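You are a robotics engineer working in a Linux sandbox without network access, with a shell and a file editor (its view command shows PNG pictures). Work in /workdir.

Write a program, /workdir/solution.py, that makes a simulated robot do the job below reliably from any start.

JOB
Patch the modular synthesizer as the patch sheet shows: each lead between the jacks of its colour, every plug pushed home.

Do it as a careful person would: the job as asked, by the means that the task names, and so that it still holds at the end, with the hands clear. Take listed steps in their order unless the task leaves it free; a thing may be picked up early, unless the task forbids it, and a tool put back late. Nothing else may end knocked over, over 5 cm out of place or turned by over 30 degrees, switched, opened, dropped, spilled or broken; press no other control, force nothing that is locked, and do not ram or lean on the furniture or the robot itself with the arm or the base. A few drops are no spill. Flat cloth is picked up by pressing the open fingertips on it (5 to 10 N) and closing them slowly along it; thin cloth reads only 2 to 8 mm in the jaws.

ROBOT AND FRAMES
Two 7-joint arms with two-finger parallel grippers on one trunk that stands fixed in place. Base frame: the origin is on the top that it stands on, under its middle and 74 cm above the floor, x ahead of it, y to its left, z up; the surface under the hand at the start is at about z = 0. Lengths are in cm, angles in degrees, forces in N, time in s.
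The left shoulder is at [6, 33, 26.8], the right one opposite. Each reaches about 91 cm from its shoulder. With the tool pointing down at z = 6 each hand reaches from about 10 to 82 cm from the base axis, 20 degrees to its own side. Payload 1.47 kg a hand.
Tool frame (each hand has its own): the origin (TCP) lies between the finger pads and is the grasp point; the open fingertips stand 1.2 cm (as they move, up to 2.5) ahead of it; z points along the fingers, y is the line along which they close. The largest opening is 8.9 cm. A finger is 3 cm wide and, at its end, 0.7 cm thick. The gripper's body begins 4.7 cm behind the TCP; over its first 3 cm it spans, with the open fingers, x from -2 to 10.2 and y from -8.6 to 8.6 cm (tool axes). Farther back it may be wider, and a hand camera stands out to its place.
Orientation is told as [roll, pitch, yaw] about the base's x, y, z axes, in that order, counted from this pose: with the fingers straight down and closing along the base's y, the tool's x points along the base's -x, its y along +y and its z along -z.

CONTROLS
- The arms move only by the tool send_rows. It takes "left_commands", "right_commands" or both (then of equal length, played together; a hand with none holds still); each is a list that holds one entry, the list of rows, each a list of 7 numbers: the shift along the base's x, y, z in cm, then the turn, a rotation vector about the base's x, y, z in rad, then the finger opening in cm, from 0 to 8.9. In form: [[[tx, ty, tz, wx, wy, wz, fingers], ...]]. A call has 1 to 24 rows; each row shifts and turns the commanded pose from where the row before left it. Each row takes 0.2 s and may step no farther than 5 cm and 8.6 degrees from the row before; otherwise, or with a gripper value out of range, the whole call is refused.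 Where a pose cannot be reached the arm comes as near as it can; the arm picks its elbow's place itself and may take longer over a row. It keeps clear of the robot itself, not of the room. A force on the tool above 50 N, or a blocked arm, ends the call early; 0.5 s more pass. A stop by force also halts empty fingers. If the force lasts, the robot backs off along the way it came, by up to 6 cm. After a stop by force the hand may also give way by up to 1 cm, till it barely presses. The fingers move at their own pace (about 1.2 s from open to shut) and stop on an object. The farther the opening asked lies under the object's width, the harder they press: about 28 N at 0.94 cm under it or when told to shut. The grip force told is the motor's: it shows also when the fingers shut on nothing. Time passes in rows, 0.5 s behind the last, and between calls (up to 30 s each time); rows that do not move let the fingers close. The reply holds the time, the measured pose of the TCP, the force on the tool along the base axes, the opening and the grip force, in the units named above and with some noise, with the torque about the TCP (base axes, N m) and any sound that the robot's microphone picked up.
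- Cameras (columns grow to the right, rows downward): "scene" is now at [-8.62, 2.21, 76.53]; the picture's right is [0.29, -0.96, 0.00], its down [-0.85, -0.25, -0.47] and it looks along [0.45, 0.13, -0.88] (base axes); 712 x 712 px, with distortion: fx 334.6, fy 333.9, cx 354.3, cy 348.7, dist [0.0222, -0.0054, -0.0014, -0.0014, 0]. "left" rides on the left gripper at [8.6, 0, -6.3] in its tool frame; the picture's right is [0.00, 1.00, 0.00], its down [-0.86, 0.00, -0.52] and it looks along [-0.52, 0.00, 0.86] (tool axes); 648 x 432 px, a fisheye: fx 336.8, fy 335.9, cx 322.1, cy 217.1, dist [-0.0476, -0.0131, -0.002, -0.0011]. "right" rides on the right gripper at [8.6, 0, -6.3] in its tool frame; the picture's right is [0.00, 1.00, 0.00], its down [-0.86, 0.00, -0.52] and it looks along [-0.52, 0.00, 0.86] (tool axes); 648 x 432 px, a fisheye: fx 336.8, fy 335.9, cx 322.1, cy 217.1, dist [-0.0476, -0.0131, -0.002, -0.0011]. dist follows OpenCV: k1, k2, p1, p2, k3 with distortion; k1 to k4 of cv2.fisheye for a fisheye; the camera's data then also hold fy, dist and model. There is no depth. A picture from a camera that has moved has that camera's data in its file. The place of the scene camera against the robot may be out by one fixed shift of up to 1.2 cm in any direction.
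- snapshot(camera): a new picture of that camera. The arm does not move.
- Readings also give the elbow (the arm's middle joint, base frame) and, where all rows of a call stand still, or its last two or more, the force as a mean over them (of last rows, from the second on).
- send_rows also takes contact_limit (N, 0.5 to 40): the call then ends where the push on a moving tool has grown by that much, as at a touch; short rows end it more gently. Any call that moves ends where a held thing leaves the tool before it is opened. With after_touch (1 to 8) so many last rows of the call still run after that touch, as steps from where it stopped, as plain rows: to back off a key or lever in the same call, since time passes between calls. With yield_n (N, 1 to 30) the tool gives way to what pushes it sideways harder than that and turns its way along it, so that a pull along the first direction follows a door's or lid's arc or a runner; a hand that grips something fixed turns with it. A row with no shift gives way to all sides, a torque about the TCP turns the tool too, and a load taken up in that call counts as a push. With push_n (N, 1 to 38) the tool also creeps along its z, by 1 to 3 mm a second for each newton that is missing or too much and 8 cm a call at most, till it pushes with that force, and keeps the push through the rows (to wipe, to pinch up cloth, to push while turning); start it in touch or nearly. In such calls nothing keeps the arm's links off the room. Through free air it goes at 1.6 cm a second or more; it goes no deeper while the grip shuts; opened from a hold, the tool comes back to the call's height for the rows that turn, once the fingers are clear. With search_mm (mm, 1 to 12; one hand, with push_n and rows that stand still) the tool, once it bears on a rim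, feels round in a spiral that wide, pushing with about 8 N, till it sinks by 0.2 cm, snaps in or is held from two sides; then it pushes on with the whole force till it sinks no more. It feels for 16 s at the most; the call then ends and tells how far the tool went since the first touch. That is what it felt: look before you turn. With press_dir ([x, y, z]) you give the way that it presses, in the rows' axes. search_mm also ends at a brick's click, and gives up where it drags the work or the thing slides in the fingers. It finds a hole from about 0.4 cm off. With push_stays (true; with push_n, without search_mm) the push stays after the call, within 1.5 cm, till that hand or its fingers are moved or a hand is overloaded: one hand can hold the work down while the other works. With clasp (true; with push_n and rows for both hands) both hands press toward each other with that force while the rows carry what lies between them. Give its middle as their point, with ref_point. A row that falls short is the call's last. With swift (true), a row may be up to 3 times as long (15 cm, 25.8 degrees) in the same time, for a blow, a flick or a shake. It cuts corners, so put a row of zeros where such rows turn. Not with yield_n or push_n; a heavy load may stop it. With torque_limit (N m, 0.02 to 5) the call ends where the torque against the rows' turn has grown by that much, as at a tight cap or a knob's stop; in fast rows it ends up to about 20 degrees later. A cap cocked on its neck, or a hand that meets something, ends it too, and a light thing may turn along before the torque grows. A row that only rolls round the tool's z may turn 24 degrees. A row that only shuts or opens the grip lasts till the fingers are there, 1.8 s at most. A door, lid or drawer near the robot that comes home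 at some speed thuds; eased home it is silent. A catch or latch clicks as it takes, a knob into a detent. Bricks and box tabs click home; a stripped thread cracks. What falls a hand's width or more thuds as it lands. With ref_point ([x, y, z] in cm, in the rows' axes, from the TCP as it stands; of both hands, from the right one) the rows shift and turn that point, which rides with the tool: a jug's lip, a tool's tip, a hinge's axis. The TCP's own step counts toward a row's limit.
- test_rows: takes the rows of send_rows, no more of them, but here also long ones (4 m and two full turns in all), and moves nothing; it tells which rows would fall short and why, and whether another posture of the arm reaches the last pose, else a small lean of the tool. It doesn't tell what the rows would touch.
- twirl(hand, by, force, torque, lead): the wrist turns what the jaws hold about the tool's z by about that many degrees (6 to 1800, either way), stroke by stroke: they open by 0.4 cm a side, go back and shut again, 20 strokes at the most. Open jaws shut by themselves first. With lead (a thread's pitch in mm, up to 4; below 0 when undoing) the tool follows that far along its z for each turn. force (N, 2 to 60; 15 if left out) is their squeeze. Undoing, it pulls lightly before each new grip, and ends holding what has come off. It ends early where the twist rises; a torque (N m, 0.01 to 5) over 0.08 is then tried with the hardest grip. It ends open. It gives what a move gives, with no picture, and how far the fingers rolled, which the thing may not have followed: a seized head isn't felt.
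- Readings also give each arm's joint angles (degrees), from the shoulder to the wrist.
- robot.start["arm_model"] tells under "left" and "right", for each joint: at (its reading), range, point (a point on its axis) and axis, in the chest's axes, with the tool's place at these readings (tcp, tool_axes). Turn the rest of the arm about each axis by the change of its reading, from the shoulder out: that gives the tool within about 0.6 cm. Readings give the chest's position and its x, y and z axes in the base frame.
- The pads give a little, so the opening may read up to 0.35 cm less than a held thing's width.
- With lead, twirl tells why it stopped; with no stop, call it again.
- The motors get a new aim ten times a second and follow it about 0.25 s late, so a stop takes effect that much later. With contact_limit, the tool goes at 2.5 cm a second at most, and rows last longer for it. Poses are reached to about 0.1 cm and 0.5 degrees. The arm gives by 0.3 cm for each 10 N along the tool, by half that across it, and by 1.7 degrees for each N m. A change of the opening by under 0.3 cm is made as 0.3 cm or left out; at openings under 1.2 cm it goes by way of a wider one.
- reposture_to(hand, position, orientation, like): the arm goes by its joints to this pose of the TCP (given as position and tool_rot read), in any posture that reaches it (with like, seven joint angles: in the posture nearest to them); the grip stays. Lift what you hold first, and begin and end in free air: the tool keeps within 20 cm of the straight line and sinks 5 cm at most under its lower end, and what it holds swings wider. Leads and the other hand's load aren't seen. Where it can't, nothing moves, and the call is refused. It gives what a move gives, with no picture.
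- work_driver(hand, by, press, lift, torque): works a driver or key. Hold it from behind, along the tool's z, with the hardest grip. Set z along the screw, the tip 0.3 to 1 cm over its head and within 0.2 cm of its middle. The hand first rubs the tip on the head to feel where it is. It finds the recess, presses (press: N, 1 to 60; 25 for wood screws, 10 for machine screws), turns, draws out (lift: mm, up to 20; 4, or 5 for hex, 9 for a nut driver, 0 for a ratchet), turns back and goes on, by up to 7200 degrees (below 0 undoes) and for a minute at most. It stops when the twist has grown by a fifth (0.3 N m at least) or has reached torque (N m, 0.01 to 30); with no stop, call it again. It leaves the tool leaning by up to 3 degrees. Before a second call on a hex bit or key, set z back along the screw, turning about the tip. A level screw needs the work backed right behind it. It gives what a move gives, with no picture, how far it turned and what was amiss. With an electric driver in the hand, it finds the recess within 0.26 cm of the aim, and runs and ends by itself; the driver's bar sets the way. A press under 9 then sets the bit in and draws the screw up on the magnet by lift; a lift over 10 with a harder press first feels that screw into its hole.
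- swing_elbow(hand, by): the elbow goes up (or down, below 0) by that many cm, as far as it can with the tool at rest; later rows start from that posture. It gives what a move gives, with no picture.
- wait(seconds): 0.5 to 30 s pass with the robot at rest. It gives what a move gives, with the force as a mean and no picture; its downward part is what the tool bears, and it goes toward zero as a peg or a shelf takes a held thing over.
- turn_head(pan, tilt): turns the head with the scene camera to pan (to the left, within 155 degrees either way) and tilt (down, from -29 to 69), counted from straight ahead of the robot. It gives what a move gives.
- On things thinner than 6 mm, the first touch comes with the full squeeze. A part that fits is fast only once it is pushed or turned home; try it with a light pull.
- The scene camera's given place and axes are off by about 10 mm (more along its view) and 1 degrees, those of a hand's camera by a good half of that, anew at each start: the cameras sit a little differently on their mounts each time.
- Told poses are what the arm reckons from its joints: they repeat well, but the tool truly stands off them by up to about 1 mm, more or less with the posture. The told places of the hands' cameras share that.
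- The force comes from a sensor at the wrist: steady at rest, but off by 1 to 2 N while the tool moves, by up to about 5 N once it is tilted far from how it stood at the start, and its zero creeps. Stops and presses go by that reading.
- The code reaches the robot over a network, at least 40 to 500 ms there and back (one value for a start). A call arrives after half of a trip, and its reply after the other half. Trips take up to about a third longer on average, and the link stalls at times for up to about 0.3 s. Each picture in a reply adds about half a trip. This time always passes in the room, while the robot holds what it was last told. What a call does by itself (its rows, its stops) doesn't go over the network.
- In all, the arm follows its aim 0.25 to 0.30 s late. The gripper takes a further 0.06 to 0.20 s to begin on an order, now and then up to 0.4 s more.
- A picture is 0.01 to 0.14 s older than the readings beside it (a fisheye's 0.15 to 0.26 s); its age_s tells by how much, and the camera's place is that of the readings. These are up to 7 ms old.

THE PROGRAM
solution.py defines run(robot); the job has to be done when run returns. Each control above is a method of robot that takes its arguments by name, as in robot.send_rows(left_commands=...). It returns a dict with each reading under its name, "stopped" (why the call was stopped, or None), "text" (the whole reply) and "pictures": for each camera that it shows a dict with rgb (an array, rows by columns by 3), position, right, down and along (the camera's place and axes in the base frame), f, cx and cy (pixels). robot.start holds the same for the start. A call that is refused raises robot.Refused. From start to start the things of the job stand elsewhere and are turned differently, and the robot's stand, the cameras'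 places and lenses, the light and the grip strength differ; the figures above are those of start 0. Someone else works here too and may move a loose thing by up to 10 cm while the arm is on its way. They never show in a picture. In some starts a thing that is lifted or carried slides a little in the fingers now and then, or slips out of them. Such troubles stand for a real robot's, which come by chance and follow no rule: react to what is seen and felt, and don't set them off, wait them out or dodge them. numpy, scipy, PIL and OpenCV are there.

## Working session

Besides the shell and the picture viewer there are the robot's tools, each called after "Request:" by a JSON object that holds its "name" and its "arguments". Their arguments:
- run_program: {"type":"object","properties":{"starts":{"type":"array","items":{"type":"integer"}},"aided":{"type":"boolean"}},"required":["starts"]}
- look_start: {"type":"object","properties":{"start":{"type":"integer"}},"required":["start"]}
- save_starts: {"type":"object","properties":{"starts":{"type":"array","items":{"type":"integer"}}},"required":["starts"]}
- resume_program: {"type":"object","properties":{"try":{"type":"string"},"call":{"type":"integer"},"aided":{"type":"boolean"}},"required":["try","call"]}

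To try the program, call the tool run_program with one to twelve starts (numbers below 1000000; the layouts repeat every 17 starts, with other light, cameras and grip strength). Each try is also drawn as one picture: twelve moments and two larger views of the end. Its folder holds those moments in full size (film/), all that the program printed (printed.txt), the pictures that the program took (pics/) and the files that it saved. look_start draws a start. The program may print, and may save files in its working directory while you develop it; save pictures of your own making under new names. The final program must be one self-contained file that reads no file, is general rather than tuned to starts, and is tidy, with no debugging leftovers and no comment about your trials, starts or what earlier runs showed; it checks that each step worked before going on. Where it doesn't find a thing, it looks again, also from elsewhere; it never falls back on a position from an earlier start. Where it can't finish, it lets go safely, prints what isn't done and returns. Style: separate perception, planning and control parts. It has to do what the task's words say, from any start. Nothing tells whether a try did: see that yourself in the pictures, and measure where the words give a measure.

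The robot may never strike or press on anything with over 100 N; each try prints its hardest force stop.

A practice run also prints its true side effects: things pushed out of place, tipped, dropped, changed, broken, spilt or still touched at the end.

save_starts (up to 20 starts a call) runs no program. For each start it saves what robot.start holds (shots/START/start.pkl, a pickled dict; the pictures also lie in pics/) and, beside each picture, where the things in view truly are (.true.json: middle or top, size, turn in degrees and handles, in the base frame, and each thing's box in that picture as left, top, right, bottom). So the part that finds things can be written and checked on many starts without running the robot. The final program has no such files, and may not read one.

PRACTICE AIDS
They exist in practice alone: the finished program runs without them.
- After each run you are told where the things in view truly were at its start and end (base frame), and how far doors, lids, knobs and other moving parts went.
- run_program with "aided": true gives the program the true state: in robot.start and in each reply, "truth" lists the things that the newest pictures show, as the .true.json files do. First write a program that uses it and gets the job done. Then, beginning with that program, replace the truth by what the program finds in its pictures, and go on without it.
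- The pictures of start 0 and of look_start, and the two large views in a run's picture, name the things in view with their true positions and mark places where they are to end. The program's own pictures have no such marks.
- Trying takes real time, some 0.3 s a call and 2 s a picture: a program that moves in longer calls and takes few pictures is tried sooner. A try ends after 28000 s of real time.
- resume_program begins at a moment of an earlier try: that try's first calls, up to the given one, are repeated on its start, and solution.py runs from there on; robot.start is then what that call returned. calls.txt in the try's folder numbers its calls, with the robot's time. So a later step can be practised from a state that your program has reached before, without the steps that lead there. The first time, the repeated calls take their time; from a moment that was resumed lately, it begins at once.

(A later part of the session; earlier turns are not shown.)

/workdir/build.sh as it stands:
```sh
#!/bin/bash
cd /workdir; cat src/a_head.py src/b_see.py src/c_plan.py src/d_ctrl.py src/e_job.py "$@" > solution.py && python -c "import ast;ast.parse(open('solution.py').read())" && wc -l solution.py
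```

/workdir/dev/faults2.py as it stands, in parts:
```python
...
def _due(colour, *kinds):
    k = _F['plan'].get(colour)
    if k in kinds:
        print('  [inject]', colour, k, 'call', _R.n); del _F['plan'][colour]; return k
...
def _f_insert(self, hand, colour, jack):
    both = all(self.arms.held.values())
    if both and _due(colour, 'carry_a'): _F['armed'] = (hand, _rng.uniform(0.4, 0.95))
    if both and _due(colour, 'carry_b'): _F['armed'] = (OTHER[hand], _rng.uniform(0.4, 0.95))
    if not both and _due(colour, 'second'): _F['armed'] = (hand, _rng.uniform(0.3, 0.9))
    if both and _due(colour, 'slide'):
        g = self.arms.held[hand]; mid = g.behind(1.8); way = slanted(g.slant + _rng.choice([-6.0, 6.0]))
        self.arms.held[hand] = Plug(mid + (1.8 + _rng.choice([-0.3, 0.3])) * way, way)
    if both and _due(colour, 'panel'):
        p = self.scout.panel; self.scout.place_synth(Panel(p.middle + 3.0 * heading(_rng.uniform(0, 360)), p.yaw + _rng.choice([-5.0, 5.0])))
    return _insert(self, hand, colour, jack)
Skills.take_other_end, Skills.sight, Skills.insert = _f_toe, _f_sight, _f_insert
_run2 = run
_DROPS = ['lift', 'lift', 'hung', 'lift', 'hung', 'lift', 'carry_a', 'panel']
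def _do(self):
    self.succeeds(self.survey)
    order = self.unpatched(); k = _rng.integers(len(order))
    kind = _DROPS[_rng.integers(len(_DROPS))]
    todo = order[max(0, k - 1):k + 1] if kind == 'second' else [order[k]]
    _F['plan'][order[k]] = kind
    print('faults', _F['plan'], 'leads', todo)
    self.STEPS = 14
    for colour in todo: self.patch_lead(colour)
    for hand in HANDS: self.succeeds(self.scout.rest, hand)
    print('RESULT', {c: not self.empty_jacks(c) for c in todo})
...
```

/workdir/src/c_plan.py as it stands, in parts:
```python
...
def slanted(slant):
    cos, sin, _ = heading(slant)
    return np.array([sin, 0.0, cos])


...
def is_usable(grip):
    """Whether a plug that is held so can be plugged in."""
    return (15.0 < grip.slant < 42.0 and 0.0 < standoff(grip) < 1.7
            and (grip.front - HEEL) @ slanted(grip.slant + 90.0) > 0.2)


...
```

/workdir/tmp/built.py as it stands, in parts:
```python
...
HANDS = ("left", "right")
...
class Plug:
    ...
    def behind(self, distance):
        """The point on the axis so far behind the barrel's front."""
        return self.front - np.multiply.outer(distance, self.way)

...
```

```bash
cd /workdir && export OMP_NUM_THREADS=1; timeout 560 python dev/plansim.py drop $(seq 100 135) > tmp/p1.txt 2>&1 & sleep 3; OMP_NUM_THREADS=1 timeout 555 python dev/plansim.py drop $(seq 140 175) > tmp/p2.txt 2>&1; wait; cat tmp/p1.txt tmp/p2.txt | grep -E "^[0-9]" | awk '{print $(NF-6)}' | sort | uniq -c; cat tmp/p1.txt tmp/p2.txt | grep Mishap | sed -E 's/(red|yellow|green|blue|purple)/*/' | sort | uniq -c; cat tmp/p1.txt tmp/p2.txt | uniq -c | grep -B12 -E "ok [01] " | cut -c1-170 | head -120
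```

```text
     12 0
     60 2
    100     Mishap: no * plug was found within reach
      4     Mishap: no place was found to hold the lead up
     26     Mishap: nothing was felt under the * plug
     21     Mishap: the left hand cannot get at the free * plug
     34     Mishap: the right hand cannot get at the free * plug
      3     Mishap: the right hand cannot get the * plug to its jack
      1   dropped green [(array([22.8, 37.9,  5.8]), 147), (array([26.4, 44.4,  5.8]), -162)]
     10     Mishap: nothing was felt under the green plug
      1     Not done: the green lead is not patched.
      1 100 [24.9 26.2] 5  ok 0 t 321 swings 0 cpu 7.6
      1   dropped blue [(array([24.3, -4.4,  1.1]), 109), (array([13.1,  4.5,  1.1]), -32)]
      1    picked [('right', 90)]
      1     Mishap: the right hand cannot get at the free blue plug
      1 101 [23.  27.3] -6  ok 2 t 192 swings 1 cpu 4.5
      1   dropped purple [(array([32.4, 50.6,  1.1]), 126), (array([29.3, 63.9,  1.1]), -52)]
      1    picked [('left', 90)]
      1     Mishap: the left hand cannot get at the free purple plug
      1 102 [22.1 21. ] 4  ok 2 t 186 swings 0 cpu 17.3
      1   dropped yellow [(array([28.6, 38.9,  5.8]), -28), (array([33.3, 41.1,  1.1]), 37)]
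     10     Mishap: no yellow plug was found within reach
      1     Not done: the yellow lead is not patched.
      1 103 [19.5 30.9] 2  ok 0 t 459 swings 0 cpu 16.0
--
      1     Mishap: the right hand cannot get at the free yellow plug
      1 104 [17.5 32.8] 4  ok 2 t 193 swings 0 cpu 5.5
      1   dropped yellow [(array([27. , 18.8,  5.8]), 162), (array([19.1, 33.1,  1.1]), -69)]
      1    picked [('right', 30)]
      1 105 [28.4 26.8] -4  ok 2 t 141 swings 0 cpu 2.2
      1   dropped yellow [(array([30.4,  9.5,  1.1]), 25), (array([28.4,  0.9,  1.1]), 118)]
      1    picked [('right', 90)]
      1     Mishap: the right hand cannot get at the free yellow plug
      1 106 [17.9 21. ] -6  ok 2 t 191 swings 1 cpu 5.5
      1   dropped blue [(array([27.9, 33.1,  1.1]), 150), (array([18.6, 46.1,  1.1]), -122)]
     10     Mishap: no blue plug was found within reach
      1     Not done: the blue lead is not patched.
      1 107 [18.1 27.7] 1  ok 0 t 446 swings 0 cpu 11.4
--
      1   dropped yellow [(array([20.5, 46.9,  5.8]), -130), (array([25.4, 48.6,  5.8]), -29)]
      2     Mishap: nothing was felt under the yellow plug
      1    picked [('left', 90)]
      1     Mishap: the left hand cannot get at the free yellow plug
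      1 116 [22.9 31.2] 0  ok 2 t 236 swings 0 cpu 16.2
      1   dropped green [(array([24.1, 45.7,  1.1]), 107), (array([26.3, 51.7,  1.1]), 85)]
      1    picked [('left', 90)]
      1     Mishap: the left hand cannot get at the free green plug
      1 117 [26.1 26.6] -1  ok 2 t 193 swings 0 cpu 20.6
      1   dropped red [(array([36.3, 34.1,  1.1]), 11), (array([37.8, 18.3,  1.1]), -80)]
     10     Mishap: no red plug was found within reach
      1     Not done: the red lead is not patched.
      1 118 [24.1 27.7] 0  ok 0 t 440 swings 0 cpu 13.7
--
      1 121 [17.5 31.4] 1  ok 2 t 194 swings 0 cpu 6.3
      1   dropped green [(array([26.2, 46.2,  1.1]), -143), (array([42.3, 41.9,  1.1]), -108)]
      1    picked [('left', 65)]
      1     Mishap: the left hand cannot get at the free green plug
      1 122 [29.3 27.6] 0  ok 2 t 203 swings 0 cpu 19.2
      1   dropped blue [(array([32.1,  4. ,  1.1]), -34), (array([24. , -5.1,  1.1]), -14)]
      1    picked [('right', 90)]
      1     Mishap: the right hand cannot get at the free blue plug
      1 123 [18.4 22.7] 2  ok 2 t 191 swings 1 cpu 7.0
      1   dropped green [(array([26. , 12.7,  5.8]), 169), (array([38.2, 21.3,  1.1]), -122)]
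     10     Mishap: no green plug was found within reach
      1     Not done: the green lead is not patched.
      1 124 [19.3 26.2] 2  ok 0 t 428 swings 0 cpu 8.3
--
      1 133 [24.5 31.2] -4  ok 2 t 196 swings 0 cpu 16.3
      1   dropped yellow [(array([33.5, 10.6,  5.8]), 159), (array([18. ,  7.3,  1.1]), 87)]
      1    picked [('right', 90)]
      1     Mishap: the right hand cannot get at the free yellow plug
      1 134 [23.5 26.3] 5  ok 2 t 185 swings 1 cpu 4.0
      1   dropped yellow [(array([27.7, 52.1,  1.1]), -59), (array([17.5, 44.9,  1.1]), -92)]
      1    picked [('left', 90)]
      1     Mishap: the left hand cannot get at the free yellow plug
      1 135 [25.6 27.8] 2  ok 2 t 190 swings 0 cpu 18.1
      1   dropped yellow [(array([32.6, 20.8,  1.1]), 5), (array([48.5, 16.9,  1.1]), 131)]
     10     Mishap: no yellow plug was found within reach
      1     Not done: the yellow lead is not patched.
      1 140 [20.1 22.4] 6  ok 0 t 440 swings 0 cpu 9.4
--
      1 145 [30.2 27.6] -4  ok 2 t 198 swings 0 cpu 20.2
      1   dropped green [(array([35.1,  9.4,  1.1]), 87), (array([41.7, 22.7,  1.1]), 104)]
      1    picked [('right', 90)]
      1     Mishap: the right hand cannot get at the free green plug
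      1 146 [29.1 31.6] 1  ok 2 t 192 swings 1 cpu 5.4
      1   dropped green [(array([37.4, 19. ,  1.1]), 141), (array([42.8,  3.8,  1.1]), -81)]
      1    picked [('right', 90)]
      1     Mishap: the right hand cannot get at the free green plug
      1 147 [25. 32.] -4  ok 2 t 190 swings 0 cpu 5.3
      1   dropped red [(array([23.6, 28.6,  5.8]), 30), (array([27.8, 39.3,  5.8]), -165)]
     10     Mishap: nothing was felt under the red plug
      1     Not done: the red lead is not patched.
      1 148 [24.7 21.7] 2  ok 0 t 322 swings 0 cpu 7.6
--
      1   dropped yellow [(array([37.7,  2.4,  1.1]), -123), (array([19.1,  8.6,  1.1]), 58)]
      1    picked [('right', 90)]
      1     Mishap: the right hand cannot get at the free yellow plug
      1 151 [24.8 28. ] 3  ok 2 t 191 swings 1 cpu 3.9
      1   dropped green [(array([27.1, 21.3,  5.8]), -169), (array([20.8, 18.4,  5.8]), -27)]
      2     Mishap: nothing was felt under the green plug
      1    picked [('right', 90)]
      1     Mishap: the right hand cannot get at the free green plug
      1 152 [25.2 27. ] -1  ok 2 t 234 swings 1 cpu 10.8
      1   dropped purple [(array([31.5, 27.4,  1.1]), -33), (array([37.5, 40.2,  1.1]), -113)]
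     10     Mishap: no purple plug was found within reach
      1     Not done: the purple lead is not patched.
      1 153 [21.4 21.1] 5  ok 0 t 440 swings 0 cpu 10.6
--
      1 162 [30.  26.6] -1  ok 2 t 195 swings 1 cpu 12.2
      1   dropped purple [(array([33.9, -8. ,  1.1]), -7), (array([34.2, -1.8,  1.1]), 60)]
      1    picked [('right', 90)]
      1     Mishap: the right hand cannot get at the free purple plug
      1 163 [28.7 32.4] -6  ok 2 t 191 swings 0 cpu 5.7
      1   dropped green [(array([36.2, 19.7,  1.1]), -118), (array([26. ,  8.3,  1.1]), 134)]
      1    picked [('right', 90)]
      1     Mishap: the right hand cannot get at the free green plug
      1 164 [23.7 31.3] 0  ok 2 t 183 swings 0 cpu 4.6
      1   dropped purple [(array([33.6,  6.6,  5.8]), 50), (array([52.7,  7.2,  1.1]), 137)]
     10     Mishap: no purple plug was found within reach
      1     Not done: the purple lead is not patched.
      1 165 [26.2 21.5] -4  ok 0 t 354 swings 0 cpu 34.8
--
      1 166 [18.6 26.3] -5  ok 2 t 189 swings 1 cpu 5.4
      1   dropped blue [(array([25.8, 41.7,  5.8]), 29), (array([29.5, 51.3,  1.1]), -86)]
      1    picked [('left', 90)]
      1     Mishap: the left hand cannot get at the free blue plug
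      1 167 [25.1 31.2] -2  ok 2 t 199 swings 0 cpu 6.0
```

```bash
cd /workdir && python - <<'E'
s=open('dev/faults2.py').read()
s=s.replace("""    if both and _due(colour, 'slide'):
        g = self.arms.held[hand]; mid = g.behind(1.8); way = slanted(g.slant + _rng.choice([-6.0, 6.0]))
        self.arms.held[hand] = Plug(mid + (1.8 + _rng.choice([-0.3, 0.3])) * way, way)
""","""    if both and _due(colour, 'slide'):
        for h in HANDS:
            g = self.arms.held[h]; mid = g.behind(1.8); da = _rng.choice([-7.0, -4.0, 4.0, 7.0]); way = slanted(g.slant + da)
            d = _rng.choice([-0.45, -0.25, 0.25]) * np.array([0.0, 0.0, 1.0])
            self.arms.held[h] = Plug(mid + 1.8 * way + d, way); print('  [belief]', h, da, d, is_usable(self.arms.held[h]))
""")
s=s.replace("_DROPS = ['lift', 'lift', 'hung', 'lift', 'hung', 'lift', 'carry_a', 'panel']","_DROPS = ['slide', 'second', 'slide', 'carry_b', 'slide', 'second', 'carry_b', 'carry_a', 'lift']")
s=s.replace("self.STEPS = 14","self.STEPS = 18")
open('dev/faults2.py','w').write(s)
E
./build.sh dev/hook.py dev/faults2.py; rm -rf tmp/src_043; cp -r src tmp/src_043
```

```text
2104 solution.py
```

Request:
{"name": "run_program", "arguments": {"starts": [172,173,174,175,177,178,179,180,181,182,184,186], "aided": true}}

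```text
start 172: the program ran to its end; ended at 252 s after 118 calls; force stops 0; side effects: none; picture: runs/043_start172/film.png
truly, at the start (base frame, cm): red patch lead middle [25.4, 65.5, 0.8]; red plug middle [15.6, 67.5, 1.1], turned -90.0 degrees; red plug middle [15.6, 63.5, 1.1], turned -90.0 degrees; yellow patch lead middle [25.4, 57.5, 0.8]; yellow plug middle [15.6, 59.5, 1.1], turned -90.0 degrees; yellow plug middle [15.6, 55.5, 1.1], turned -90.0 degrees; green patch lead middle [22.5, 6.6, 0.8]; green plug middle [12.7, 8.2, 1.1], turned -87.0 degrees; green plug middle [12.9, 4.2, 1.1], turned -87.0 degrees; blue patch lead middle [22.9, -1.4, 0.8]; blue plug middle [13.1, 0.2, 1.1], turned -87.0 degrees; blue plug middle [13.3, -3.8, 1.1], turned -87.0 degrees; purple patch lead middle [23.3, -9.3, 0.8]; purple plug middle [13.5, -7.8, 1.1], turned -87.0 degrees; purple plug middle [13.6, -11.8, 1.1], turned -87.0 degrees; orange polishing cloth middle [26.1, -28.4, 1.7], its own corners [[19.7, -22.3, 0.1], [17.1, -29.9, 0.6], [34.2, -30.6, 0.1], [30.6, -19.4, 0.1]], 26% lying open
truly, at the end (base frame, cm): red patch lead middle [25.4, 65.5, 0.8]; red plug middle [15.6, 67.5, 1.1], turned -90.0 degrees; red plug middle [15.6, 63.5, 1.1], turned -90.0 degrees; yellow patch lead middle [18.1, 39.2, 8.5]; yellow plug middle [16.1, 47.1, 6.5], turned 114.0 degrees; yellow plug middle [20.4, 30.5, 6.4], turned -108.0 degrees; green patch lead middle [22.5, 6.6, 0.8]; green plug middle [12.7, 8.2, 1.1], turned -87.0 degrees; green plug middle [12.9, 4.2, 1.1], turned -87.0 degrees; blue patch lead middle [22.9, -1.4, 0.8]; blue plug middle [13.1, 0.2, 1.1], turned -87.0 degrees; blue plug middle [13.3, -3.8, 1.1], turned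 -87.0 degrees; purple patch lead middle [23.3, -9.3, 0.8]; purple plug middle [13.5, -7.8, 1.1], turned -87.0 degrees; purple plug middle [13.6, -11.8, 1.1], turned -87.0 degrees; teal t-shirt middle [27.2, 83.2, 4.8], its own corners (two of the hem, then the upper outer ends) [[28.1, 73.8, 0.7], [25.3, 84.2, 0.6], [40.2, 75.1, 1.6], [21.3, 76.3, 0.5]], the middle of its top edge [30.5, 94.2, 0.9], 12% lying open
faults {'yellow': 'carry_b'} leads ['yellow']
  [inject] yellow carry_b call 50
  [injected drop] left [  27.92   22.87   34.17 -176.9   -13.8 ] call 51
  [width after] 0.0
Mishap: the plug slipped out of the left hand
Mishap: the left hand cannot get at the free yellow plug
RESULT {'yellow': True}
cpu 50.2 t 251.7

start 173: the program ran to its end; ended at 333 s after 189 calls; force stops 0; side effects: none; picture: runs/043_start173/film.png
truly, at the start (base frame, cm): red patch lead middle [37.7, 60.9, 0.8]; red plug middle [27.8, 62.5, 1.1], turned -87.0 degrees; red plug middle [28.0, 58.5, 1.1], turned -87.0 degrees; yellow patch lead middle [38.0, 52.9, 0.8]; yellow plug middle [28.2, 54.5, 1.1], turned -87.0 degrees; yellow plug middle [28.4, 50.5, 1.1], turned -87.0 degrees; green patch lead middle [35.4, 1.5, 0.8]; green plug middle [25.7, 3.5, 1.1], turned -90.0 degrees; green plug middle [25.6, -0.5, 1.1], turned -90.0 degrees; blue patch lead middle [35.4, -6.5, 0.8]; blue plug middle [25.6, -4.5, 1.1], turned -90.0 degrees; blue plug middle [25.6, -8.5, 1.1], turned -90.0 degrees; purple patch lead middle [35.4, -14.5, 0.8]; purple plug middle [25.6, -12.5, 1.1], turned -90.0 degrees; purple plug middle [25.6, -16.5, 1.1], turned -90.0 degrees; modular synthesizer middle [30.8, 26.9, 3.3], turned -93.0 degrees
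truly, at the end (base frame, cm): red patch lead middle [25.0, 36.7, 7.1]; red plug middle [26.1, 30.0, 6.4], turned -28.0 degrees; red plug middle [30.8, 40.8, 6.4], turned 106.0 degrees; yellow patch lead middle [38.0, 52.9, 0.8]; yellow plug middle [28.2, 54.5, 1.1], turned -87.0 degrees; yellow plug middle [28.4, 50.5, 1.1], turned -87.0 degrees; green patch lead middle [27.6, 27.1, 8.5]; green plug middle [29.5, 18.7, 6.4], turned -131.0 degrees; green plug middle [30.1, 29.7, 6.4], turned 76.0 degrees; blue patch lead middle [35.4, -6.5, 0.8]; blue plug middle [25.6, -4.5, 1.1], turned -90.0 degrees; blue plug middle [25.6, -8.5, 1.1], turned -90.0 degrees; purple patch lead middle [35.4, -14.5, 0.8]; purple plug middle [25.6, -12.5, 1.1], turned -90.0 degrees; purple plug middle [25.6, -16.5, 1.1], turned -90.0 degrees; teal t-shirt middle [37.3, 78.2, 4.8], its own corners (two of the hem, then the upper outer ends) [[38.1, 68.8, 0.7], [35.4, 79.2, 0.6], [50.2, 70.1, 1.6], [31.3, 71.3, 0.5]], the middle of its top edge [40.5, 89.2, 0.9], 12% lying open
faults {'green': 'second'} leads ['red', 'green']
  [inject] green second call 121
  [injected drop] left [  31.92   29.51   11.15 -165.1   -32.8 ] call 124
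  [width after] 0.0
Mishap: the plug slipped out of the left hand
Mishap: the right hand cannot get at the free green plug
RESULT {'red': True, 'green': True}
cpu 45.2 t 332.9

start 174: the program ran to its end; ended at 148 s after 86 calls; force stops 0; side effects: none; picture: runs/043_start174/film.png
truly, at the start (base frame, cm): red patch lead middle [25.4, 55.5, 0.8]; red plug middle [15.7, 57.5, 1.1], turned -90.0 degrees; red plug middle [15.7, 53.5, 1.1], turned -90.0 degrees; yellow patch lead middle [25.4, 47.5, 0.8]; yellow plug middle [15.7, 49.5, 1.1], turned -90.0 degrees; yellow plug middle [15.7, 45.5, 1.1], turned -90.0 degrees; green patch lead middle [24.9, -3.3, 0.8]; green plug middle [15.1, -1.6, 1.1], turned -88.0 degrees; green plug middle [15.2, -5.6, 1.1], turned -88.0 degrees; blue patch lead middle [25.1, -11.3, 0.8]; blue plug middle [15.4, -9.6, 1.1], turned -88.0 degrees; blue plug middle [15.5, -13.6, 1.1], turned -88.0 degrees; purple patch lead middle [25.4, -19.3, 0.8]; purple plug middle [15.6, -17.6, 1.1], turned -88.0 degrees; purple plug middle [15.7, -21.6, 1.1], turned -88.0 degrees; teal t-shirt middle [27.3, 73.2, 4.8], its own corners (two of the hem, then the upper outer ends) [[28.1, 63.8, 0.7], [25.4, 74.2, 0.6], [40.2, 65.1, 1.6], [21.3, 66.3, 0.5]], the middle of its top edge [30.5, 84.2, 0.9], 12% lying open
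truly, at the end (base frame, cm): red plug middle [15.7, 57.5, 1.1], turned -90.0 degrees; red plug middle [15.7, 53.5, 1.1], turned -90.0 degrees; yellow patch lead middle [25.4, 47.5, 0.8]; yellow plug middle [15.7, 49.5, 1.1], turned -90.0 degrees; yellow plug middle [15.7, 45.5, 1.1], turned -90.0 degrees; green patch lead middle [16.9, 20.4, 8.2]; green plug middle [21.8, 25.3, 6.4], turned -101.0 degrees; green plug middle [21.1, 14.2, 6.5], turned 76.0 degrees; blue patch lead middle [25.1, -11.5, 0.8]; blue plug middle [15.4, -9.6, 1.1], turned -88.0 degrees; blue plug middle [15.5, -13.6, 1.1], turned -88.0 degrees; purple patch lead middle [25.4, -19.3, 0.8]; purple plug middle [15.6, -17.6, 1.1], turned -88.0 degrees; purple plug middle [15.7, -21.6, 1.1], turned -88.0 degrees; teal t-shirt middle [27.3, 73.2, 4.8], its own corners (two of the hem, then the upper outer ends) [[28.1, 63.8, 0.7], [25.4, 74.2, 0.6], [40.2, 65.1, 1.6], [21.3, 66.3, 0.5]], the middle of its top edge [30.5, 84.2, 0.9], 12% lying open; t-shirt basket middle [29.5, 74.0, 4.3], turned 0.0 degrees
faults {'green': 'slide'} leads ['green']
  [inject] green slide call 45
  [belief] left 4.0 [-0.   -0.   -0.25] True
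  [belief] right 4.0 [0.   0.   0.25] True
RESULT {'green': True}
cpu 20.1 t 147.8

start 175: the program ran to its end; ended at 174 s after 89 calls; force stops 0; side effects: none; picture: runs/043_start175/film.png
truly, at the start (base frame, cm): red patch lead middle [25.4, 60.5, 0.8]; red plug middle [15.7, 62.5, 1.1], turned -90.0 degrees; red plug middle [15.7, 58.5, 1.1], turned -90.0 degrees; yellow patch lead middle [25.4, 52.5, 0.8]; yellow plug middle [15.7, 54.5, 1.1], turned -90.0 degrees; yellow plug middle [15.7, 50.5, 1.1], turned -90.0 degrees; green patch lead middle [25.4, 1.5, 0.8]; green plug middle [15.7, 3.5, 1.1], turned -90.0 degrees; green plug middle [15.6, -0.5, 1.1], turned -90.0 degrees; blue patch lead middle [25.4, -6.5, 0.8]; blue plug middle [15.6, -4.5, 1.1], turned -90.0 degrees; blue plug middle [15.6, -8.5, 1.1], turned -90.0 degrees; purple patch lead middle [25.4, -14.5, 0.8]; purple plug middle [15.6, -12.5, 1.1], turned -90.0 degrees; purple plug middle [15.6, -16.5, 1.1], turned -90.0 degrees; teal t-shirt middle [27.3, 78.2, 4.8], its own corners (two of the hem, then the upper outer ends) [[28.1, 68.8, 0.7], [25.4, 79.2, 0.6], [40.2, 70.1, 1.6], [21.3, 71.3, 0.5]], the middle of its top edge [30.5, 89.2, 0.9], 12% lying open
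truly, at the end (base frame, cm): yellow patch lead middle [25.4, 52.5, 0.8]; yellow plug middle [15.7, 54.5, 1.1], turned -90.0 degrees; yellow plug middle [15.7, 50.5, 1.1], turned -90.0 degrees; green patch lead middle [25.4, 1.5, 0.8]; green plug middle [15.7, 3.5, 1.1], turned -90.0 degrees; green plug middle [15.6, -0.5, 1.1], turned -90.0 degrees; blue patch lead middle [17.2, 17.4, 7.0]; blue plug middle [23.2, 13.0, 6.4], turned 76.0 degrees; blue plug middle [18.6, 23.9, 6.4], turned -174.0 degrees; purple patch lead middle [25.4, -14.5, 0.8]; purple plug middle [15.6, -12.5, 1.1], turned -90.0 degrees; purple plug middle [15.6, -16.5, 1.1], turned -90.0 degrees; teal t-shirt middle [27.3, 78.2, 4.8], its own corners (two of the hem, then the upper outer ends) [[28.1, 68.8, 0.7], [25.4, 79.2, 0.6], [40.2, 70.1, 1.6], [21.3, 71.3, 0.5]], the middle of its top edge [30.5, 89.2, 0.9], 12% lying open; orange polishing cloth middle [26.1, -33.5, 1.7], its own corners [[19.6, -27.3, 0.1], [17.1, -34.9, 0.6], [34.2, -35.6, 0.1], [30.6, -24.4, 0.1]], 26% lying open; t-shirt basket middle [29.5, 79.0, 4.3], turned 0.0 degrees; narrow lead tray middle [23.0, 56.5, 0.5], turned -90.0 degrees
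faults {'blue': 'slide'} leads ['blue']
  [inject] blue slide call 46
  [belief] left -7.0 [-0.   -0.   -0.25] True
  [belief] right 4.0 [0.   0.   0.25] True
RESULT {'blue': True}
cpu 20.1 t 173.6

start 177: the program ran to its end; ended at 185 s after 105 calls; force stops 0; side effects: none; picture: runs/043_start177/film.png
truly, at the start (base frame, cm): red patch lead middle [29.6, 60.7, 0.8]; red plug middle [19.8, 62.5, 1.1], turned -89.0 degrees; red plug middle [19.9, 58.5, 1.1], turned -89.0 degrees; yellow patch lead middle [29.7, 52.7, 0.8]; yellow plug middle [20.0, 54.5, 1.1], turned -89.0 degrees; yellow plug middle [20.1, 50.5, 1.1], turned -89.0 degrees; green patch lead middle [30.4, 1.5, 0.8]; green plug middle [20.7, 3.5, 1.1], turned -90.0 degrees; green plug middle [20.6, -0.5, 1.1], turned -90.0 degrees; blue patch lead middle [30.4, -6.5, 0.8]; blue plug middle [20.6, -4.5, 1.1], turned -90.0 degrees; blue plug middle [20.6, -8.5, 1.1], turned -90.0 degrees; purple patch lead middle [30.4, -14.5, 0.8]; purple plug middle [20.6, -12.5, 1.1], turned -90.0 degrees; purple plug middle [20.6, -16.5, 1.1], turned -90.0 degrees; modular synthesizer middle [25.7, 27.1, 3.3], turned -88.0 degrees
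truly, at the end (base frame, cm): red patch lead middle [29.6, 60.7, 0.8]; yellow plug middle [20.0, 54.5, 1.1], turned -89.0 degrees; yellow plug middle [20.1, 50.5, 1.1], turned -89.0 degrees; green patch lead middle [30.4, 1.5, 0.8]; green plug middle [20.7, 3.5, 1.1], turned -90.0 degrees; green plug middle [20.6, -0.5, 1.1], turned -90.0 degrees; blue patch lead middle [19.5, 17.8, 6.9]; blue plug middle [25.3, 13.2, 6.4], turned 75.0 degrees; blue plug middle [20.9, 24.2, 6.4], turned -174.0 degrees; purple patch lead middle [30.4, -14.5, 0.8]; purple plug middle [20.6, -12.5, 1.1], turned -90.0 degrees; purple plug middle [20.6, -16.5, 1.1], turned -90.0 degrees; teal t-shirt middle [32.3, 78.2, 4.8], its own corners (two of the hem, then the upper outer ends) [[33.1, 68.8, 0.7], [30.4, 79.2, 0.6], [45.2, 70.1, 1.6], [26.3, 71.3, 0.5]], the middle of its top edge [35.5, 89.2, 0.9], 12% lying open; orange polishing cloth middle [31.1, -33.5, 1.7], its own corners [[24.6, -27.3, 0.1], [22.1, -34.9, 0.6], [39.2, -35.6, 0.1], [35.6, -24.4, 0.1]], 26% lying open; t-shirt basket middle [34.5, 79.0, 4.3], turned 0.0 degrees; narrow lead tray middle [27.3, 56.6, 0.5], turned -89.0 degrees
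faults {'blue': 'slide'} leads ['blue']
  [inject] blue slide call 45
  [belief] left -4.0 [0.   0.   0.25] True
  [belief] right -4.0 [0.   0.   0.25] True
RESULT {'blue': True}
cpu 18.7 t 185.0

start 178: the program ran to its end; ended at 357 s after 187 calls; force stops 0; side effects: none; picture: runs/043_start178/film.png
truly, at the start (base frame, cm): red patch lead middle [30.4, 60.4, 0.8]; red plug middle [20.7, 62.5, 1.1], turned -90.0 degrees; red plug middle [20.7, 58.5, 1.1], turned -90.0 degrees; yellow patch lead middle [30.4, 52.5, 0.8]; yellow plug middle [20.7, 54.5, 1.1], turned -90.0 degrees; yellow plug middle [20.7, 50.5, 1.1], turned -90.0 degrees; green patch lead middle [30.4, 1.5, 0.8]; green plug middle [20.7, 3.5, 1.1], turned -90.0 degrees; green plug middle [20.6, -0.5, 1.1], turned -90.0 degrees; blue patch lead middle [30.4, -6.5, 0.8]; blue plug middle [20.6, -4.5, 1.1], turned -90.0 degrees; blue plug middle [20.6, -8.5, 1.1], turned -90.0 degrees; purple patch lead middle [30.4, -14.5, 0.8]; purple plug middle [20.6, -12.5, 1.1], turned -90.0 degrees; purple plug middle [20.6, -16.5, 1.1], turned -90.0 degrees; patch sheet middle [55.1, 20.6, 13.3], turned -82.0 degrees
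truly, at the end (base frame, cm): red patch lead middle [30.4, 60.4, 0.8]; red plug middle [20.7, 62.5, 1.1], turned -90.0 degrees; red plug middle [20.7, 58.5, 1.1], turned -90.0 degrees; yellow patch lead middle [20.9, 32.2, 8.1]; yellow plug middle [27.1, 23.8, 6.4], turned 61.0 degrees; yellow plug middle [22.3, 40.2, 6.4], turned -99.0 degrees; green patch lead middle [30.4, 1.5, 0.8]; green plug middle [20.7, 3.5, 1.1], turned -90.0 degrees; green plug middle [20.6, -0.5, 1.1], turned -90.0 degrees; blue patch lead middle [21.7, 17.2, 7.0]; blue plug middle [27.5, 12.7, 6.4], turned 75.0 degrees; blue plug middle [23.1, 23.6, 6.4], turned -174.0 degrees; purple patch lead middle [30.4, -14.5, 0.8]; purple plug middle [20.6, -12.5, 1.1], turned -90.0 degrees; purple plug middle [20.6, -16.5, 1.1], turned -90.0 degrees; teal t-shirt middle [32.3, 78.2, 4.8], its own corners (two of the hem, then the upper outer ends) [[33.1, 68.8, 0.7], [30.4, 79.2, 0.6], [45.2, 70.1, 1.6], [26.3, 71.3, 0.5]], the middle of its top edge [35.5, 89.2, 0.9], 12% lying open
faults {'yellow': 'second'} leads ['blue', 'yellow']
  [inject] yellow second call 121
  [injected drop] left [  24.4    40.27   12.35 -165.1   -30.1 ] call 124
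  [width after] 0.0
Mishap: the plug slipped out of the left hand
Mishap: the right hand cannot get at the free yellow plug
RESULT {'blue': True, 'yellow': True}
cpu 32.4 t 356.9

start 179: the program ran to its end; ended at 421 s after 207 calls; force stops 0; side effects: none; picture: runs/043_start179/film.png
truly, at the start (base frame, cm): red patch lead middle [35.4, 60.5, 0.8]; red plug middle [25.6, 62.5, 1.1], turned -90.0 degrees; red plug middle [25.6, 58.5, 1.1], turned -90.0 degrees; yellow patch lead middle [35.4, 52.5, 0.8]; yellow plug middle [25.6, 54.5, 1.1], turned -90.0 degrees; yellow plug middle [25.6, 50.5, 1.1], turned -90.0 degrees; green patch lead middle [35.5, -0.9, 0.8]; green plug middle [26.1, 2.4, 1.1], turned -98.0 degrees; green plug middle [25.5, -1.5, 1.1], turned -98.0 degrees; blue patch lead middle [34.3, -8.8, 0.8]; blue plug middle [25.0, -5.5, 1.1], turned -98.0 degrees; blue plug middle [24.4, -9.4, 1.1], turned -98.0 degrees; purple patch lead middle [33.2, -16.7, 0.8]; purple plug middle [23.9, -13.4, 1.1], turned -98.0 degrees; purple plug middle [23.3, -17.4, 1.1], turned -98.0 degrees; wide lead tray middle [32.0, -8.5, 0.5], turned -98.0 degrees
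truly, at the end (base frame, cm): red patch lead middle [27.3, 35.7, 8.8]; red plug middle [27.8, 29.7, 6.4], turned -54.0 degrees; red plug middle [33.0, 40.2, 6.5], turned 79.0 degrees; yellow patch lead middle [25.9, 31.6, 9.0]; yellow plug middle [29.1, 40.7, 6.5], turned 108.0 degrees; yellow plug middle [31.2, 23.7, 6.4], turned -96.0 degrees; green patch lead middle [35.5, -0.9, 0.8]; green plug middle [26.1, 2.4, 1.1], turned -98.0 degrees; green plug middle [25.5, -1.5, 1.1], turned -98.0 degrees; blue patch lead middle [34.3, -8.8, 0.8]; blue plug middle [25.0, -5.5, 1.1], turned -98.0 degrees; blue plug middle [24.4, -9.4, 1.1], turned -98.0 degrees; purple patch lead middle [33.2, -16.7, 0.8]; purple plug middle [23.9, -13.4, 1.1], turned -98.0 degrees; purple plug middle [23.3, -17.4, 1.1], turned -98.0 degrees; teal t-shirt middle [37.2, 78.2, 4.8], its own corners (two of the hem, then the upper outer ends) [[38.1, 68.8, 0.7], [35.3, 79.2, 0.6], [50.2, 70.1, 1.6], [31.3, 71.3, 0.5]], the middle of its top edge [40.5, 89.2, 0.9], 12% lying open
faults {'red': 'second'} leads ['yellow', 'red']
  [inject] red second call 122
  [injected drop] left [  35.15   40.19   11.11 -165.1   -30.1 ] call 125
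  [width after] 0.68
Mishap: injected
Mishap: the red plug does not sit well in the left hand
Mishap: the left hand cannot get at the free red plug
Mishap: the left hand cannot get at the free red plug
RESULT {'yellow': True, 'red': True}
cpu 60.6 t 420.6

start 180: the program ran to its end; ended at 206 s after 106 calls; force stops 0; side effects: none; picture: runs/043_start180/film.png
truly, at the start (base frame, cm): red patch lead middle [35.4, 65.4, 0.8]; red plug middle [25.7, 67.5, 1.1], turned -90.0 degrees; red plug middle [25.7, 63.5, 1.1], turned -90.0 degrees; yellow patch lead middle [35.4, 57.5, 0.8]; yellow plug middle [25.7, 59.5, 1.1], turned -90.0 degrees; yellow plug middle [25.7, 55.5, 1.1], turned -90.0 degrees; green patch lead middle [35.4, 6.5, 0.8]; green plug middle [25.7, 8.5, 1.1], turned -90.0 degrees; green plug middle [25.7, 4.5, 1.1], turned -90.0 degrees; blue patch lead middle [35.4, -1.5, 0.8]; blue plug middle [25.6, 0.5, 1.1], turned -90.0 degrees; blue plug middle [25.6, -3.5, 1.1], turned -90.0 degrees; purple patch lead middle [35.4, -9.5, 0.8]; purple plug middle [25.6, -7.5, 1.1], turned -90.0 degrees; purple plug middle [25.6, -11.5, 1.1], turned -90.0 degrees; wide lead tray middle [33.0, -1.5, 0.5], turned -90.0 degrees
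truly, at the end (base frame, cm): red patch lead middle [35.4, 65.4, 0.8]; yellow patch lead middle [35.4, 57.5, 0.8]; yellow plug middle [25.7, 55.5, 1.1], turned -90.0 degrees; green patch lead middle [35.4, 6.5, 0.8]; green plug middle [25.6, 8.5, 1.1], turned -90.0 degrees; green plug middle [25.7, 4.5, 1.1], turned -90.0 degrees; blue patch lead middle [25.3, 21.2, 9.3]; blue plug middle [30.8, 16.8, 6.4], turned 74.0 degrees; blue plug middle [26.6, 27.8, 6.4], turned -174.0 degrees; purple patch lead middle [35.4, -9.5, 0.8]; purple plug middle [25.6, -7.5, 1.1], turned -90.0 degrees; purple plug middle [25.6, -11.5, 1.1], turned -90.0 degrees; orange polishing cloth middle [36.1, -28.5, 1.7], its own corners [[29.6, -22.3, 0.1], [27.1, -29.9, 0.6], [44.2, -30.6, 0.1], [40.6, -19.4, 0.1]], 26% lying open; teal t-shirt middle [37.3, 83.2, 4.8], its own corners (two of the hem, then the upper outer ends) [[38.1, 73.8, 0.7], [35.4, 84.2, 0.6], [50.2, 75.1, 1.6], [31.3, 76.3, 0.5]], the middle of its top edge [40.5, 94.2, 0.9], 12% lying open; narrow lead tray middle [33.0, 61.5, 0.5], turned -90.0 degrees; t-shirt basket middle [39.5, 84.0, 4.3], turned 0.0 degrees
faults {'blue': 'carry_a'} leads ['blue']
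  [inject] blue carry_a call 45
  [injected drop] right [  32.86   12.1    23.64 -196.5   -23.5 ] call 46
  [width after] 0.0
Mishap: the plug slipped out of the right hand
Mishap: the right hand cannot get at the free blue plug
RESULT {'blue': True}
cpu 22.9 t 206.4

start 181: the program ran to its end; ended at 343 s after 186 calls; force stops 0; side effects: none; picture: runs/043_start181/film.png
truly, at the start (base frame, cm): red patch lead middle [30.7, 65.6, 0.8]; red plug middle [20.9, 67.3, 1.1], turned -88.0 degrees; red plug middle [21.0, 63.3, 1.1], turned -88.0 degrees; yellow patch lead middle [30.9, 57.7, 0.8]; yellow plug middle [21.2, 59.3, 1.1], turned -88.0 degrees; yellow plug middle [21.3, 55.3, 1.1], turned -88.0 degrees; green patch lead middle [29.9, 5.4, 0.8]; green plug middle [20.2, 7.8, 1.1], turned -92.0 degrees; green plug middle [20.0, 3.8, 1.1], turned -92.0 degrees; blue patch lead middle [29.5, -2.6, 0.8]; blue plug middle [19.9, -0.2, 1.1], turned -92.0 degrees; blue plug middle [19.8, -4.2, 1.1], turned -92.0 degrees; purple patch lead middle [29.3, -10.5, 0.8]; purple plug middle [19.6, -8.2, 1.1], turned -92.0 degrees; purple plug middle [19.5, -12.2, 1.1], turned -92.0 degrees; patch sheet middle [54.9, 24.0, 13.3], turned -89.0 degrees
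truly, at the end (base frame, cm): yellow plug middle [21.2, 59.3, 1.1], turned -88.0 degrees; green patch lead middle [29.9, 5.4, 0.8]; green plug middle [20.2, 7.8, 1.1], turned -92.0 degrees; green plug middle [20.0, 3.8, 1.1], turned -92.0 degrees; blue patch lead middle [20.5, 25.9, 8.1]; blue plug middle [22.0, 29.6, 6.4], turned 75.0 degrees; blue plug middle [24.6, 18.1, 6.4], turned 137.0 degrees; purple patch lead middle [17.7, 21.2, 6.5]; purple plug middle [20.7, 18.6, 6.5], turned 76.0 degrees; purple plug middle [21.3, 24.1, 6.5], turned -174.0 degrees; teal t-shirt middle [32.3, 83.2, 4.8], its own corners (two of the hem, then the upper outer ends) [[33.1, 73.8, 0.7], [30.4, 84.2, 0.6], [45.2, 75.1, 1.6], [26.3, 76.3, 0.5]], the middle of its top edge [35.5, 94.2, 0.9], 12% lying open; orange polishing cloth middle [31.1, -28.5, 1.7], its own corners [[24.6, -22.3, 0.1], [22.1, -29.9, 0.6], [39.2, -30.6, 0.1], [35.6, -19.4, 0.1]], 26% lying open; narrow lead tray middle [28.4, 61.6, 0.5], turned -88.0 degrees; t-shirt basket middle [34.5, 84.0, 4.3], turned 0.0 degrees
faults {'blue': 'second'} leads ['purple', 'blue']
  [inject] blue second call 118
  [injected drop] left [  23.59   29.54   12.31 -164.9   -33.2 ] call 121
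  [width after] 0.0
Mishap: the plug slipped out of the left hand
Mishap: the right hand cannot get at the free blue plug
RESULT {'purple': True, 'blue': True}
cpu 32.6 t 343.4

start 182: the program ran to its end; ended at 205 s after 100 calls; force stops 0; side effects: none; picture: runs/043_start182/film.png
truly, at the start (base frame, cm): red patch lead middle [30.4, 55.5, 0.8]; red plug middle [20.6, 57.5, 1.1], turned -90.0 degrees; red plug middle [20.6, 53.5, 1.1], turned -90.0 degrees; yellow patch lead middle [30.4, 47.5, 0.8]; yellow plug middle [20.6, 49.5, 1.1], turned -90.0 degrees; yellow plug middle [20.6, 45.5, 1.1], turned -90.0 degrees; green patch lead middle [31.0, -5.0, 0.8]; green plug middle [21.4, -2.2, 1.1], turned -95.0 degrees; green plug middle [21.1, -6.2, 1.1], turned -95.0 degrees; blue patch lead middle [30.2, -13.0, 0.8]; blue plug middle [20.7, -10.2, 1.1], turned -95.0 degrees; blue plug middle [20.4, -14.1, 1.1], turned -95.0 degrees; purple patch lead middle [29.6, -20.9, 0.8]; purple plug middle [20.1, -18.1, 1.1], turned -95.0 degrees; purple plug middle [19.7, -22.1, 1.1], turned -95.0 degrees; teal t-shirt middle [32.2, 73.2, 4.8], its own corners (two of the hem, then the upper outer ends) [[33.1, 63.8, 0.7], [30.3, 74.2, 0.6], [45.2, 65.1, 1.6], [26.3, 66.3, 0.5]], the middle of its top edge [35.5, 84.2, 0.9], 12% lying open
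truly, at the end (base frame, cm): red patch lead middle [30.4, 55.5, 0.8]; red plug middle [20.6, 57.5, 1.1], turned -90.0 degrees; red plug middle [20.6, 53.5, 1.1], turned -90.0 degrees; yellow patch lead middle [20.2, 27.5, 9.1]; yellow plug middle [22.2, 37.0, 6.4], turned 106.0 degrees; yellow plug middle [26.1, 20.3, 6.4], turned -85.0 degrees; green patch lead middle [31.0, -5.0, 0.8]; green plug middle [21.4, -2.2, 1.1], turned -95.0 degrees; green plug middle [21.1, -6.2, 1.1], turned -95.0 degrees; blue patch lead middle [30.2, -13.0, 0.8]; blue plug middle [20.7, -10.2, 1.1], turned -95.0 degrees; blue plug middle [20.4, -14.1, 1.1], turned -95.0 degrees; purple patch lead middle [29.6, -20.9, 0.8]; purple plug middle [20.1, -18.1, 1.1], turned -95.0 degrees; purple plug middle [19.7, -22.1, 1.1], turned -95.0 degrees; teal t-shirt middle [32.2, 73.2, 4.8], its own corners (two of the hem, then the upper outer ends) [[33.1, 63.8, 0.7], [30.3, 74.2, 0.6], [45.2, 65.1, 1.6], [26.3, 66.3, 0.5]], the middle of its top edge [35.5, 84.2, 0.9], 12% lying open
faults {'yellow': 'carry_a'} leads ['yellow']
  [inject] yellow carry_a call 49
  [injected drop] right [ 33.21  10.76  20.19 152.4  -33.3 ] call 50
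  [width after] 0.0
Mishap: the plug slipped out of the right hand
RESULT {'yellow': True}
cpu 40.0 t 204.5

start 184: the program ran to its end; ended at 186 s after 92 calls; force stops 0; side effects: none; picture: runs/043_start184/film.png
truly, at the start (base frame, cm): red patch lead middle [30.4, 65.4, 0.8]; red plug middle [20.7, 67.5, 1.1], turned -90.0 degrees; red plug middle [20.7, 63.5, 1.1], turned -90.0 degrees; yellow patch lead middle [30.4, 57.5, 0.8]; yellow plug middle [20.7, 59.5, 1.1], turned -90.0 degrees; yellow plug middle [20.7, 55.5, 1.1], turned -90.0 degrees; green patch lead middle [30.4, 6.5, 0.8]; green plug middle [20.7, 8.5, 1.1], turned -90.0 degrees; green plug middle [20.7, 4.5, 1.1], turned -90.0 degrees; blue patch lead middle [30.4, -1.5, 0.8]; blue plug middle [20.6, 0.5, 1.1], turned -90.0 degrees; blue plug middle [20.6, -3.5, 1.1], turned -90.0 degrees; purple patch lead middle [30.4, -9.5, 0.8]; purple plug middle [20.6, -7.5, 1.1], turned -90.0 degrees; purple plug middle [20.6, -11.5, 1.1], turned -90.0 degrees; modular synthesizer middle [27.5, 31.0, 3.3], turned -92.0 degrees
truly, at the end (base frame, cm): red patch lead middle [30.4, 65.4, 0.8]; green patch lead middle [30.5, 6.4, 0.8]; green plug middle [20.8, 8.4, 1.1], turned -90.0 degrees; green plug middle [20.8, 4.5, 1.1], turned -90.0 degrees; blue patch lead middle [21.6, 1.4, 1.8]; blue plug middle [23.0, 1.8, 1.1], turned 126.0 degrees; blue plug middle [27.4, -4.6, 1.3], turned 133.0 degrees; purple patch lead middle [30.5, -9.5, 0.8]; purple plug middle [20.8, -7.6, 1.1], turned -90.0 degrees; purple plug middle [20.8, -11.6, 1.1], turned -90.0 degrees; teal t-shirt middle [32.3, 83.2, 4.8], its own corners (two of the hem, then the upper outer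 ends) [[33.1, 73.8, 0.7], [30.4, 84.2, 0.6], [45.2, 75.1, 1.6], [26.3, 76.3, 0.5]], the middle of its top edge [35.5, 94.2, 0.9], 12% lying open; orange polishing cloth middle [31.1, -28.5, 1.7], its own corners [[24.6, -22.3, 0.1], [22.1, -29.9, 0.6], [39.2, -30.6, 0.1], [35.6, -19.4, 0.1]], 26% lying open; narrow lead tray middle [28.0, 61.5, 0.5], turned -90.0 degrees; t-shirt basket middle [34.5, 84.0, 4.3], turned 0.0 degrees
faults {'blue': 'lift'} leads ['blue']
  [inject] blue lift call 35
  [injected drop] right [ 27.13   0.44  31.62 -59.6   23.7 ] call 36
  [width after] 0.0
Mishap: the plug slipped out of the right hand
Mishap: the free blue plug does not show hanging still
Mishap: the free blue plug does not show hanging still
Mishap: the free blue plug does not show hanging still
Mishap: the free blue plug does not show hanging still
Mishap: the left hand cannot get at the free blue plug
RESULT {'blue': False}
cpu 30.8 t 185.6

start 186: the program ran to its end; ended at 230 s after 107 calls; force stops 0; side effects: none; picture: runs/043_start186/film.png
truly, at the start (base frame, cm): red patch lead middle [30.4, 60.4, 0.8]; red plug middle [20.7, 62.5, 1.1], turned -90.0 degrees; red plug middle [20.7, 58.5, 1.1], turned -90.0 degrees; yellow patch lead middle [30.4, 52.5, 0.8]; yellow plug middle [20.7, 54.5, 1.1], turned -90.0 degrees; yellow plug middle [20.7, 50.5, 1.1], turned -90.0 degrees; green patch lead middle [31.7, -1.2, 0.8]; green plug middle [22.5, 2.5, 1.1], turned -100.0 degrees; green plug middle [21.8, -1.4, 1.1], turned -100.0 degrees; blue patch lead middle [30.3, -9.1, 0.8]; blue plug middle [21.1, -5.3, 1.1], turned -100.0 degrees; blue plug middle [20.4, -9.3, 1.1], turned -100.0 degrees; purple patch lead middle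 [28.9, -16.9, 0.8]; purple plug middle [19.6, -13.2, 1.1], turned -100.0 degrees; purple plug middle [18.9, -17.1, 1.1], turned -100.0 degrees; wide lead tray middle [27.9, -8.6, 0.5], turned -100.0 degrees
truly, at the end (base frame, cm): green patch lead middle [31.7, -1.2, 0.8]; green plug middle [22.5, 2.5, 1.1], turned -100.0 degrees; green plug middle [21.8, -1.4, 1.1], turned -100.0 degrees; blue patch lead middle [20.5, 18.3, 6.9]; blue plug middle [25.5, 13.2, 6.4], turned 79.0 degrees; blue plug middle [22.6, 24.6, 6.4], turned -174.0 degrees; purple patch lead middle [28.9, -16.9, 0.8]; purple plug middle [19.6, -13.2, 1.1], turned -100.0 degrees; purple plug middle [18.9, -17.1, 1.1], turned -100.0 degrees; teal t-shirt middle [32.3, 78.2, 4.8], its own corners (two of the hem, then the upper outer ends) [[33.1, 68.8, 0.7], [30.4, 79.2, 0.6], [45.2, 70.1, 1.6], [26.3, 71.3, 0.5]], the middle of its top edge [35.5, 89.2, 0.9], 12% lying open; orange polishing cloth middle [31.1, -33.5, 1.7], its own corners [[24.6, -27.3, 0.1], [22.1, -34.9, 0.6], [39.2, -35.6, 0.1], [35.6, -24.4, 0.1]], 26% lying open; t-shirt basket middle [34.5, 79.0, 4.3], turned 0.0 degrees; narrow lead tray middle [28.0, 56.5, 0.5], turned -90.0 degrees; wide lead tray middle [27.9, -8.6, 0.5], turned -100.0 degrees
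faults {'blue': 'slide'} leads ['blue']
  [inject] blue slide call 45
  [belief] left 7.0 [-0.   -0.   -0.25] True
  [belief] right 7.0 [-0.   -0.   -0.25] True
RESULT {'blue': True}
cpu 19.4 t 229.6
```

```bash
cd /workdir && python dev/notes.py runs/043_start184 33 100 | cut -c1-230 | grep -v -E "stands_in|modules_agree|place_synth|has_good|search_pose" | head -70; ls runs/043_start184/pics/*.png | tail -22 | xargs -n1 basename | tr '\n' ' '
```

```text
34 34 t70+0 barrel_ends (,blue) -> (0.02,0.44)
35 38 t72+6 take_other_end (,right,blue) -> Mishap('the plug slipped out of the right hand')
35 38 t72+6 hang (,right) -> Mishap('the plug slipped out of the right hand')
38 49 t78+18 pick (,blue) -> None
38 38 t78+0 looks_at_lead (,blue) -> generator
48 48 t94+0 barrel_ends (,blue) -> (0.10,0.60)
49 55 t96+16 take_other_end (,right,blue) -> Mishap('the free blue plug does not show hanging still')
49 51 t96+10 hang (,right) -> None
52 55 t109+3 sight (,left,blue) -> Mishap('the free blue plug does not show hanging still')
53 53 t109+0 find_hanging (,blue) -> None
55 55 t112+0 find_hanging (,blue) -> None
55 62 t112+12 take_other_end (,right,blue) -> Mishap('the free blue plug does not show hanging still')
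55 58 t112+6 hang (,right) -> None
59 62 t122+3 sight (,left,blue) -> Mishap('the free blue plug does not show hanging still')
60 60 t122+0 find_hanging (,blue) -> None
62 62 t124+0 find_hanging (,blue) -> None
62 69 t124+14 take_other_end (,right,blue) -> Mishap('the free blue plug does not show hanging still')
62 65 t124+8 hang (,right) -> None
66 69 t136+3 sight (,left,blue) -> Mishap('the free blue plug does not show hanging still')
67 67 t136+0 find_hanging (,blue) -> None
69 69 t139+0 find_hanging (,blue) -> None
69 76 t139+12 take_other_end (,right,blue) -> Mishap('the free blue plug does not show hanging still')
69 72 t139+6 hang (,right) -> None
73 76 t149+3 sight (,left,blue) -> Mishap('the free blue plug does not show hanging still')
74 74 t149+0 find_hanging (,blue) -> None
76 76 t151+0 find_hanging (,blue) -> None
76 85 t151+17 take_other_end (,right,blue) -> Mishap('the left hand cannot get at the free blue plug')
76 79 t151+9 hang (,right) -> None
80 85 t164+5 sight (,left,blue) -> Pl[29.21  2.14 20.72][-0.5  -0.04 -0.87]
81 81 t164+0 find_hanging (,blue) -> Pl[30.88  3.43 21.05][-0.22  0.3  -0.93]
83 83 t166+0 find_hanging (,blue) -> Pl[29.9   3.87 21.52][-0.44  0.27 -0.86]
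83 83 t166+0 triangulate (blue) -> Pl[29.26  2.25 20.72][-0.47  0.07 -0.88]
85 85 t168+0 find_hanging (,blue) -> Pl[28.71  1.78 20.37][-0.49  0.02 -0.87]
85 85 t168+0 triangulate (blue) -> Pl[29.21  2.14 20.72][-0.5  -0.04 -0.87]
85 90 t168+11 lay_down (,right) -> None
019_right.png 023_left.png 026_left.png 028_left.png 031_left.png 035_right.png 038_right.png 044_right.png 053_right.png 056_right.png 062_right.png 069_left.png 071_left.png 077_left.png 080_left.png 086_left.png 088_left.png 094_left.png 097_left.png 103_left.png 105_left.png 107_left.png 
```

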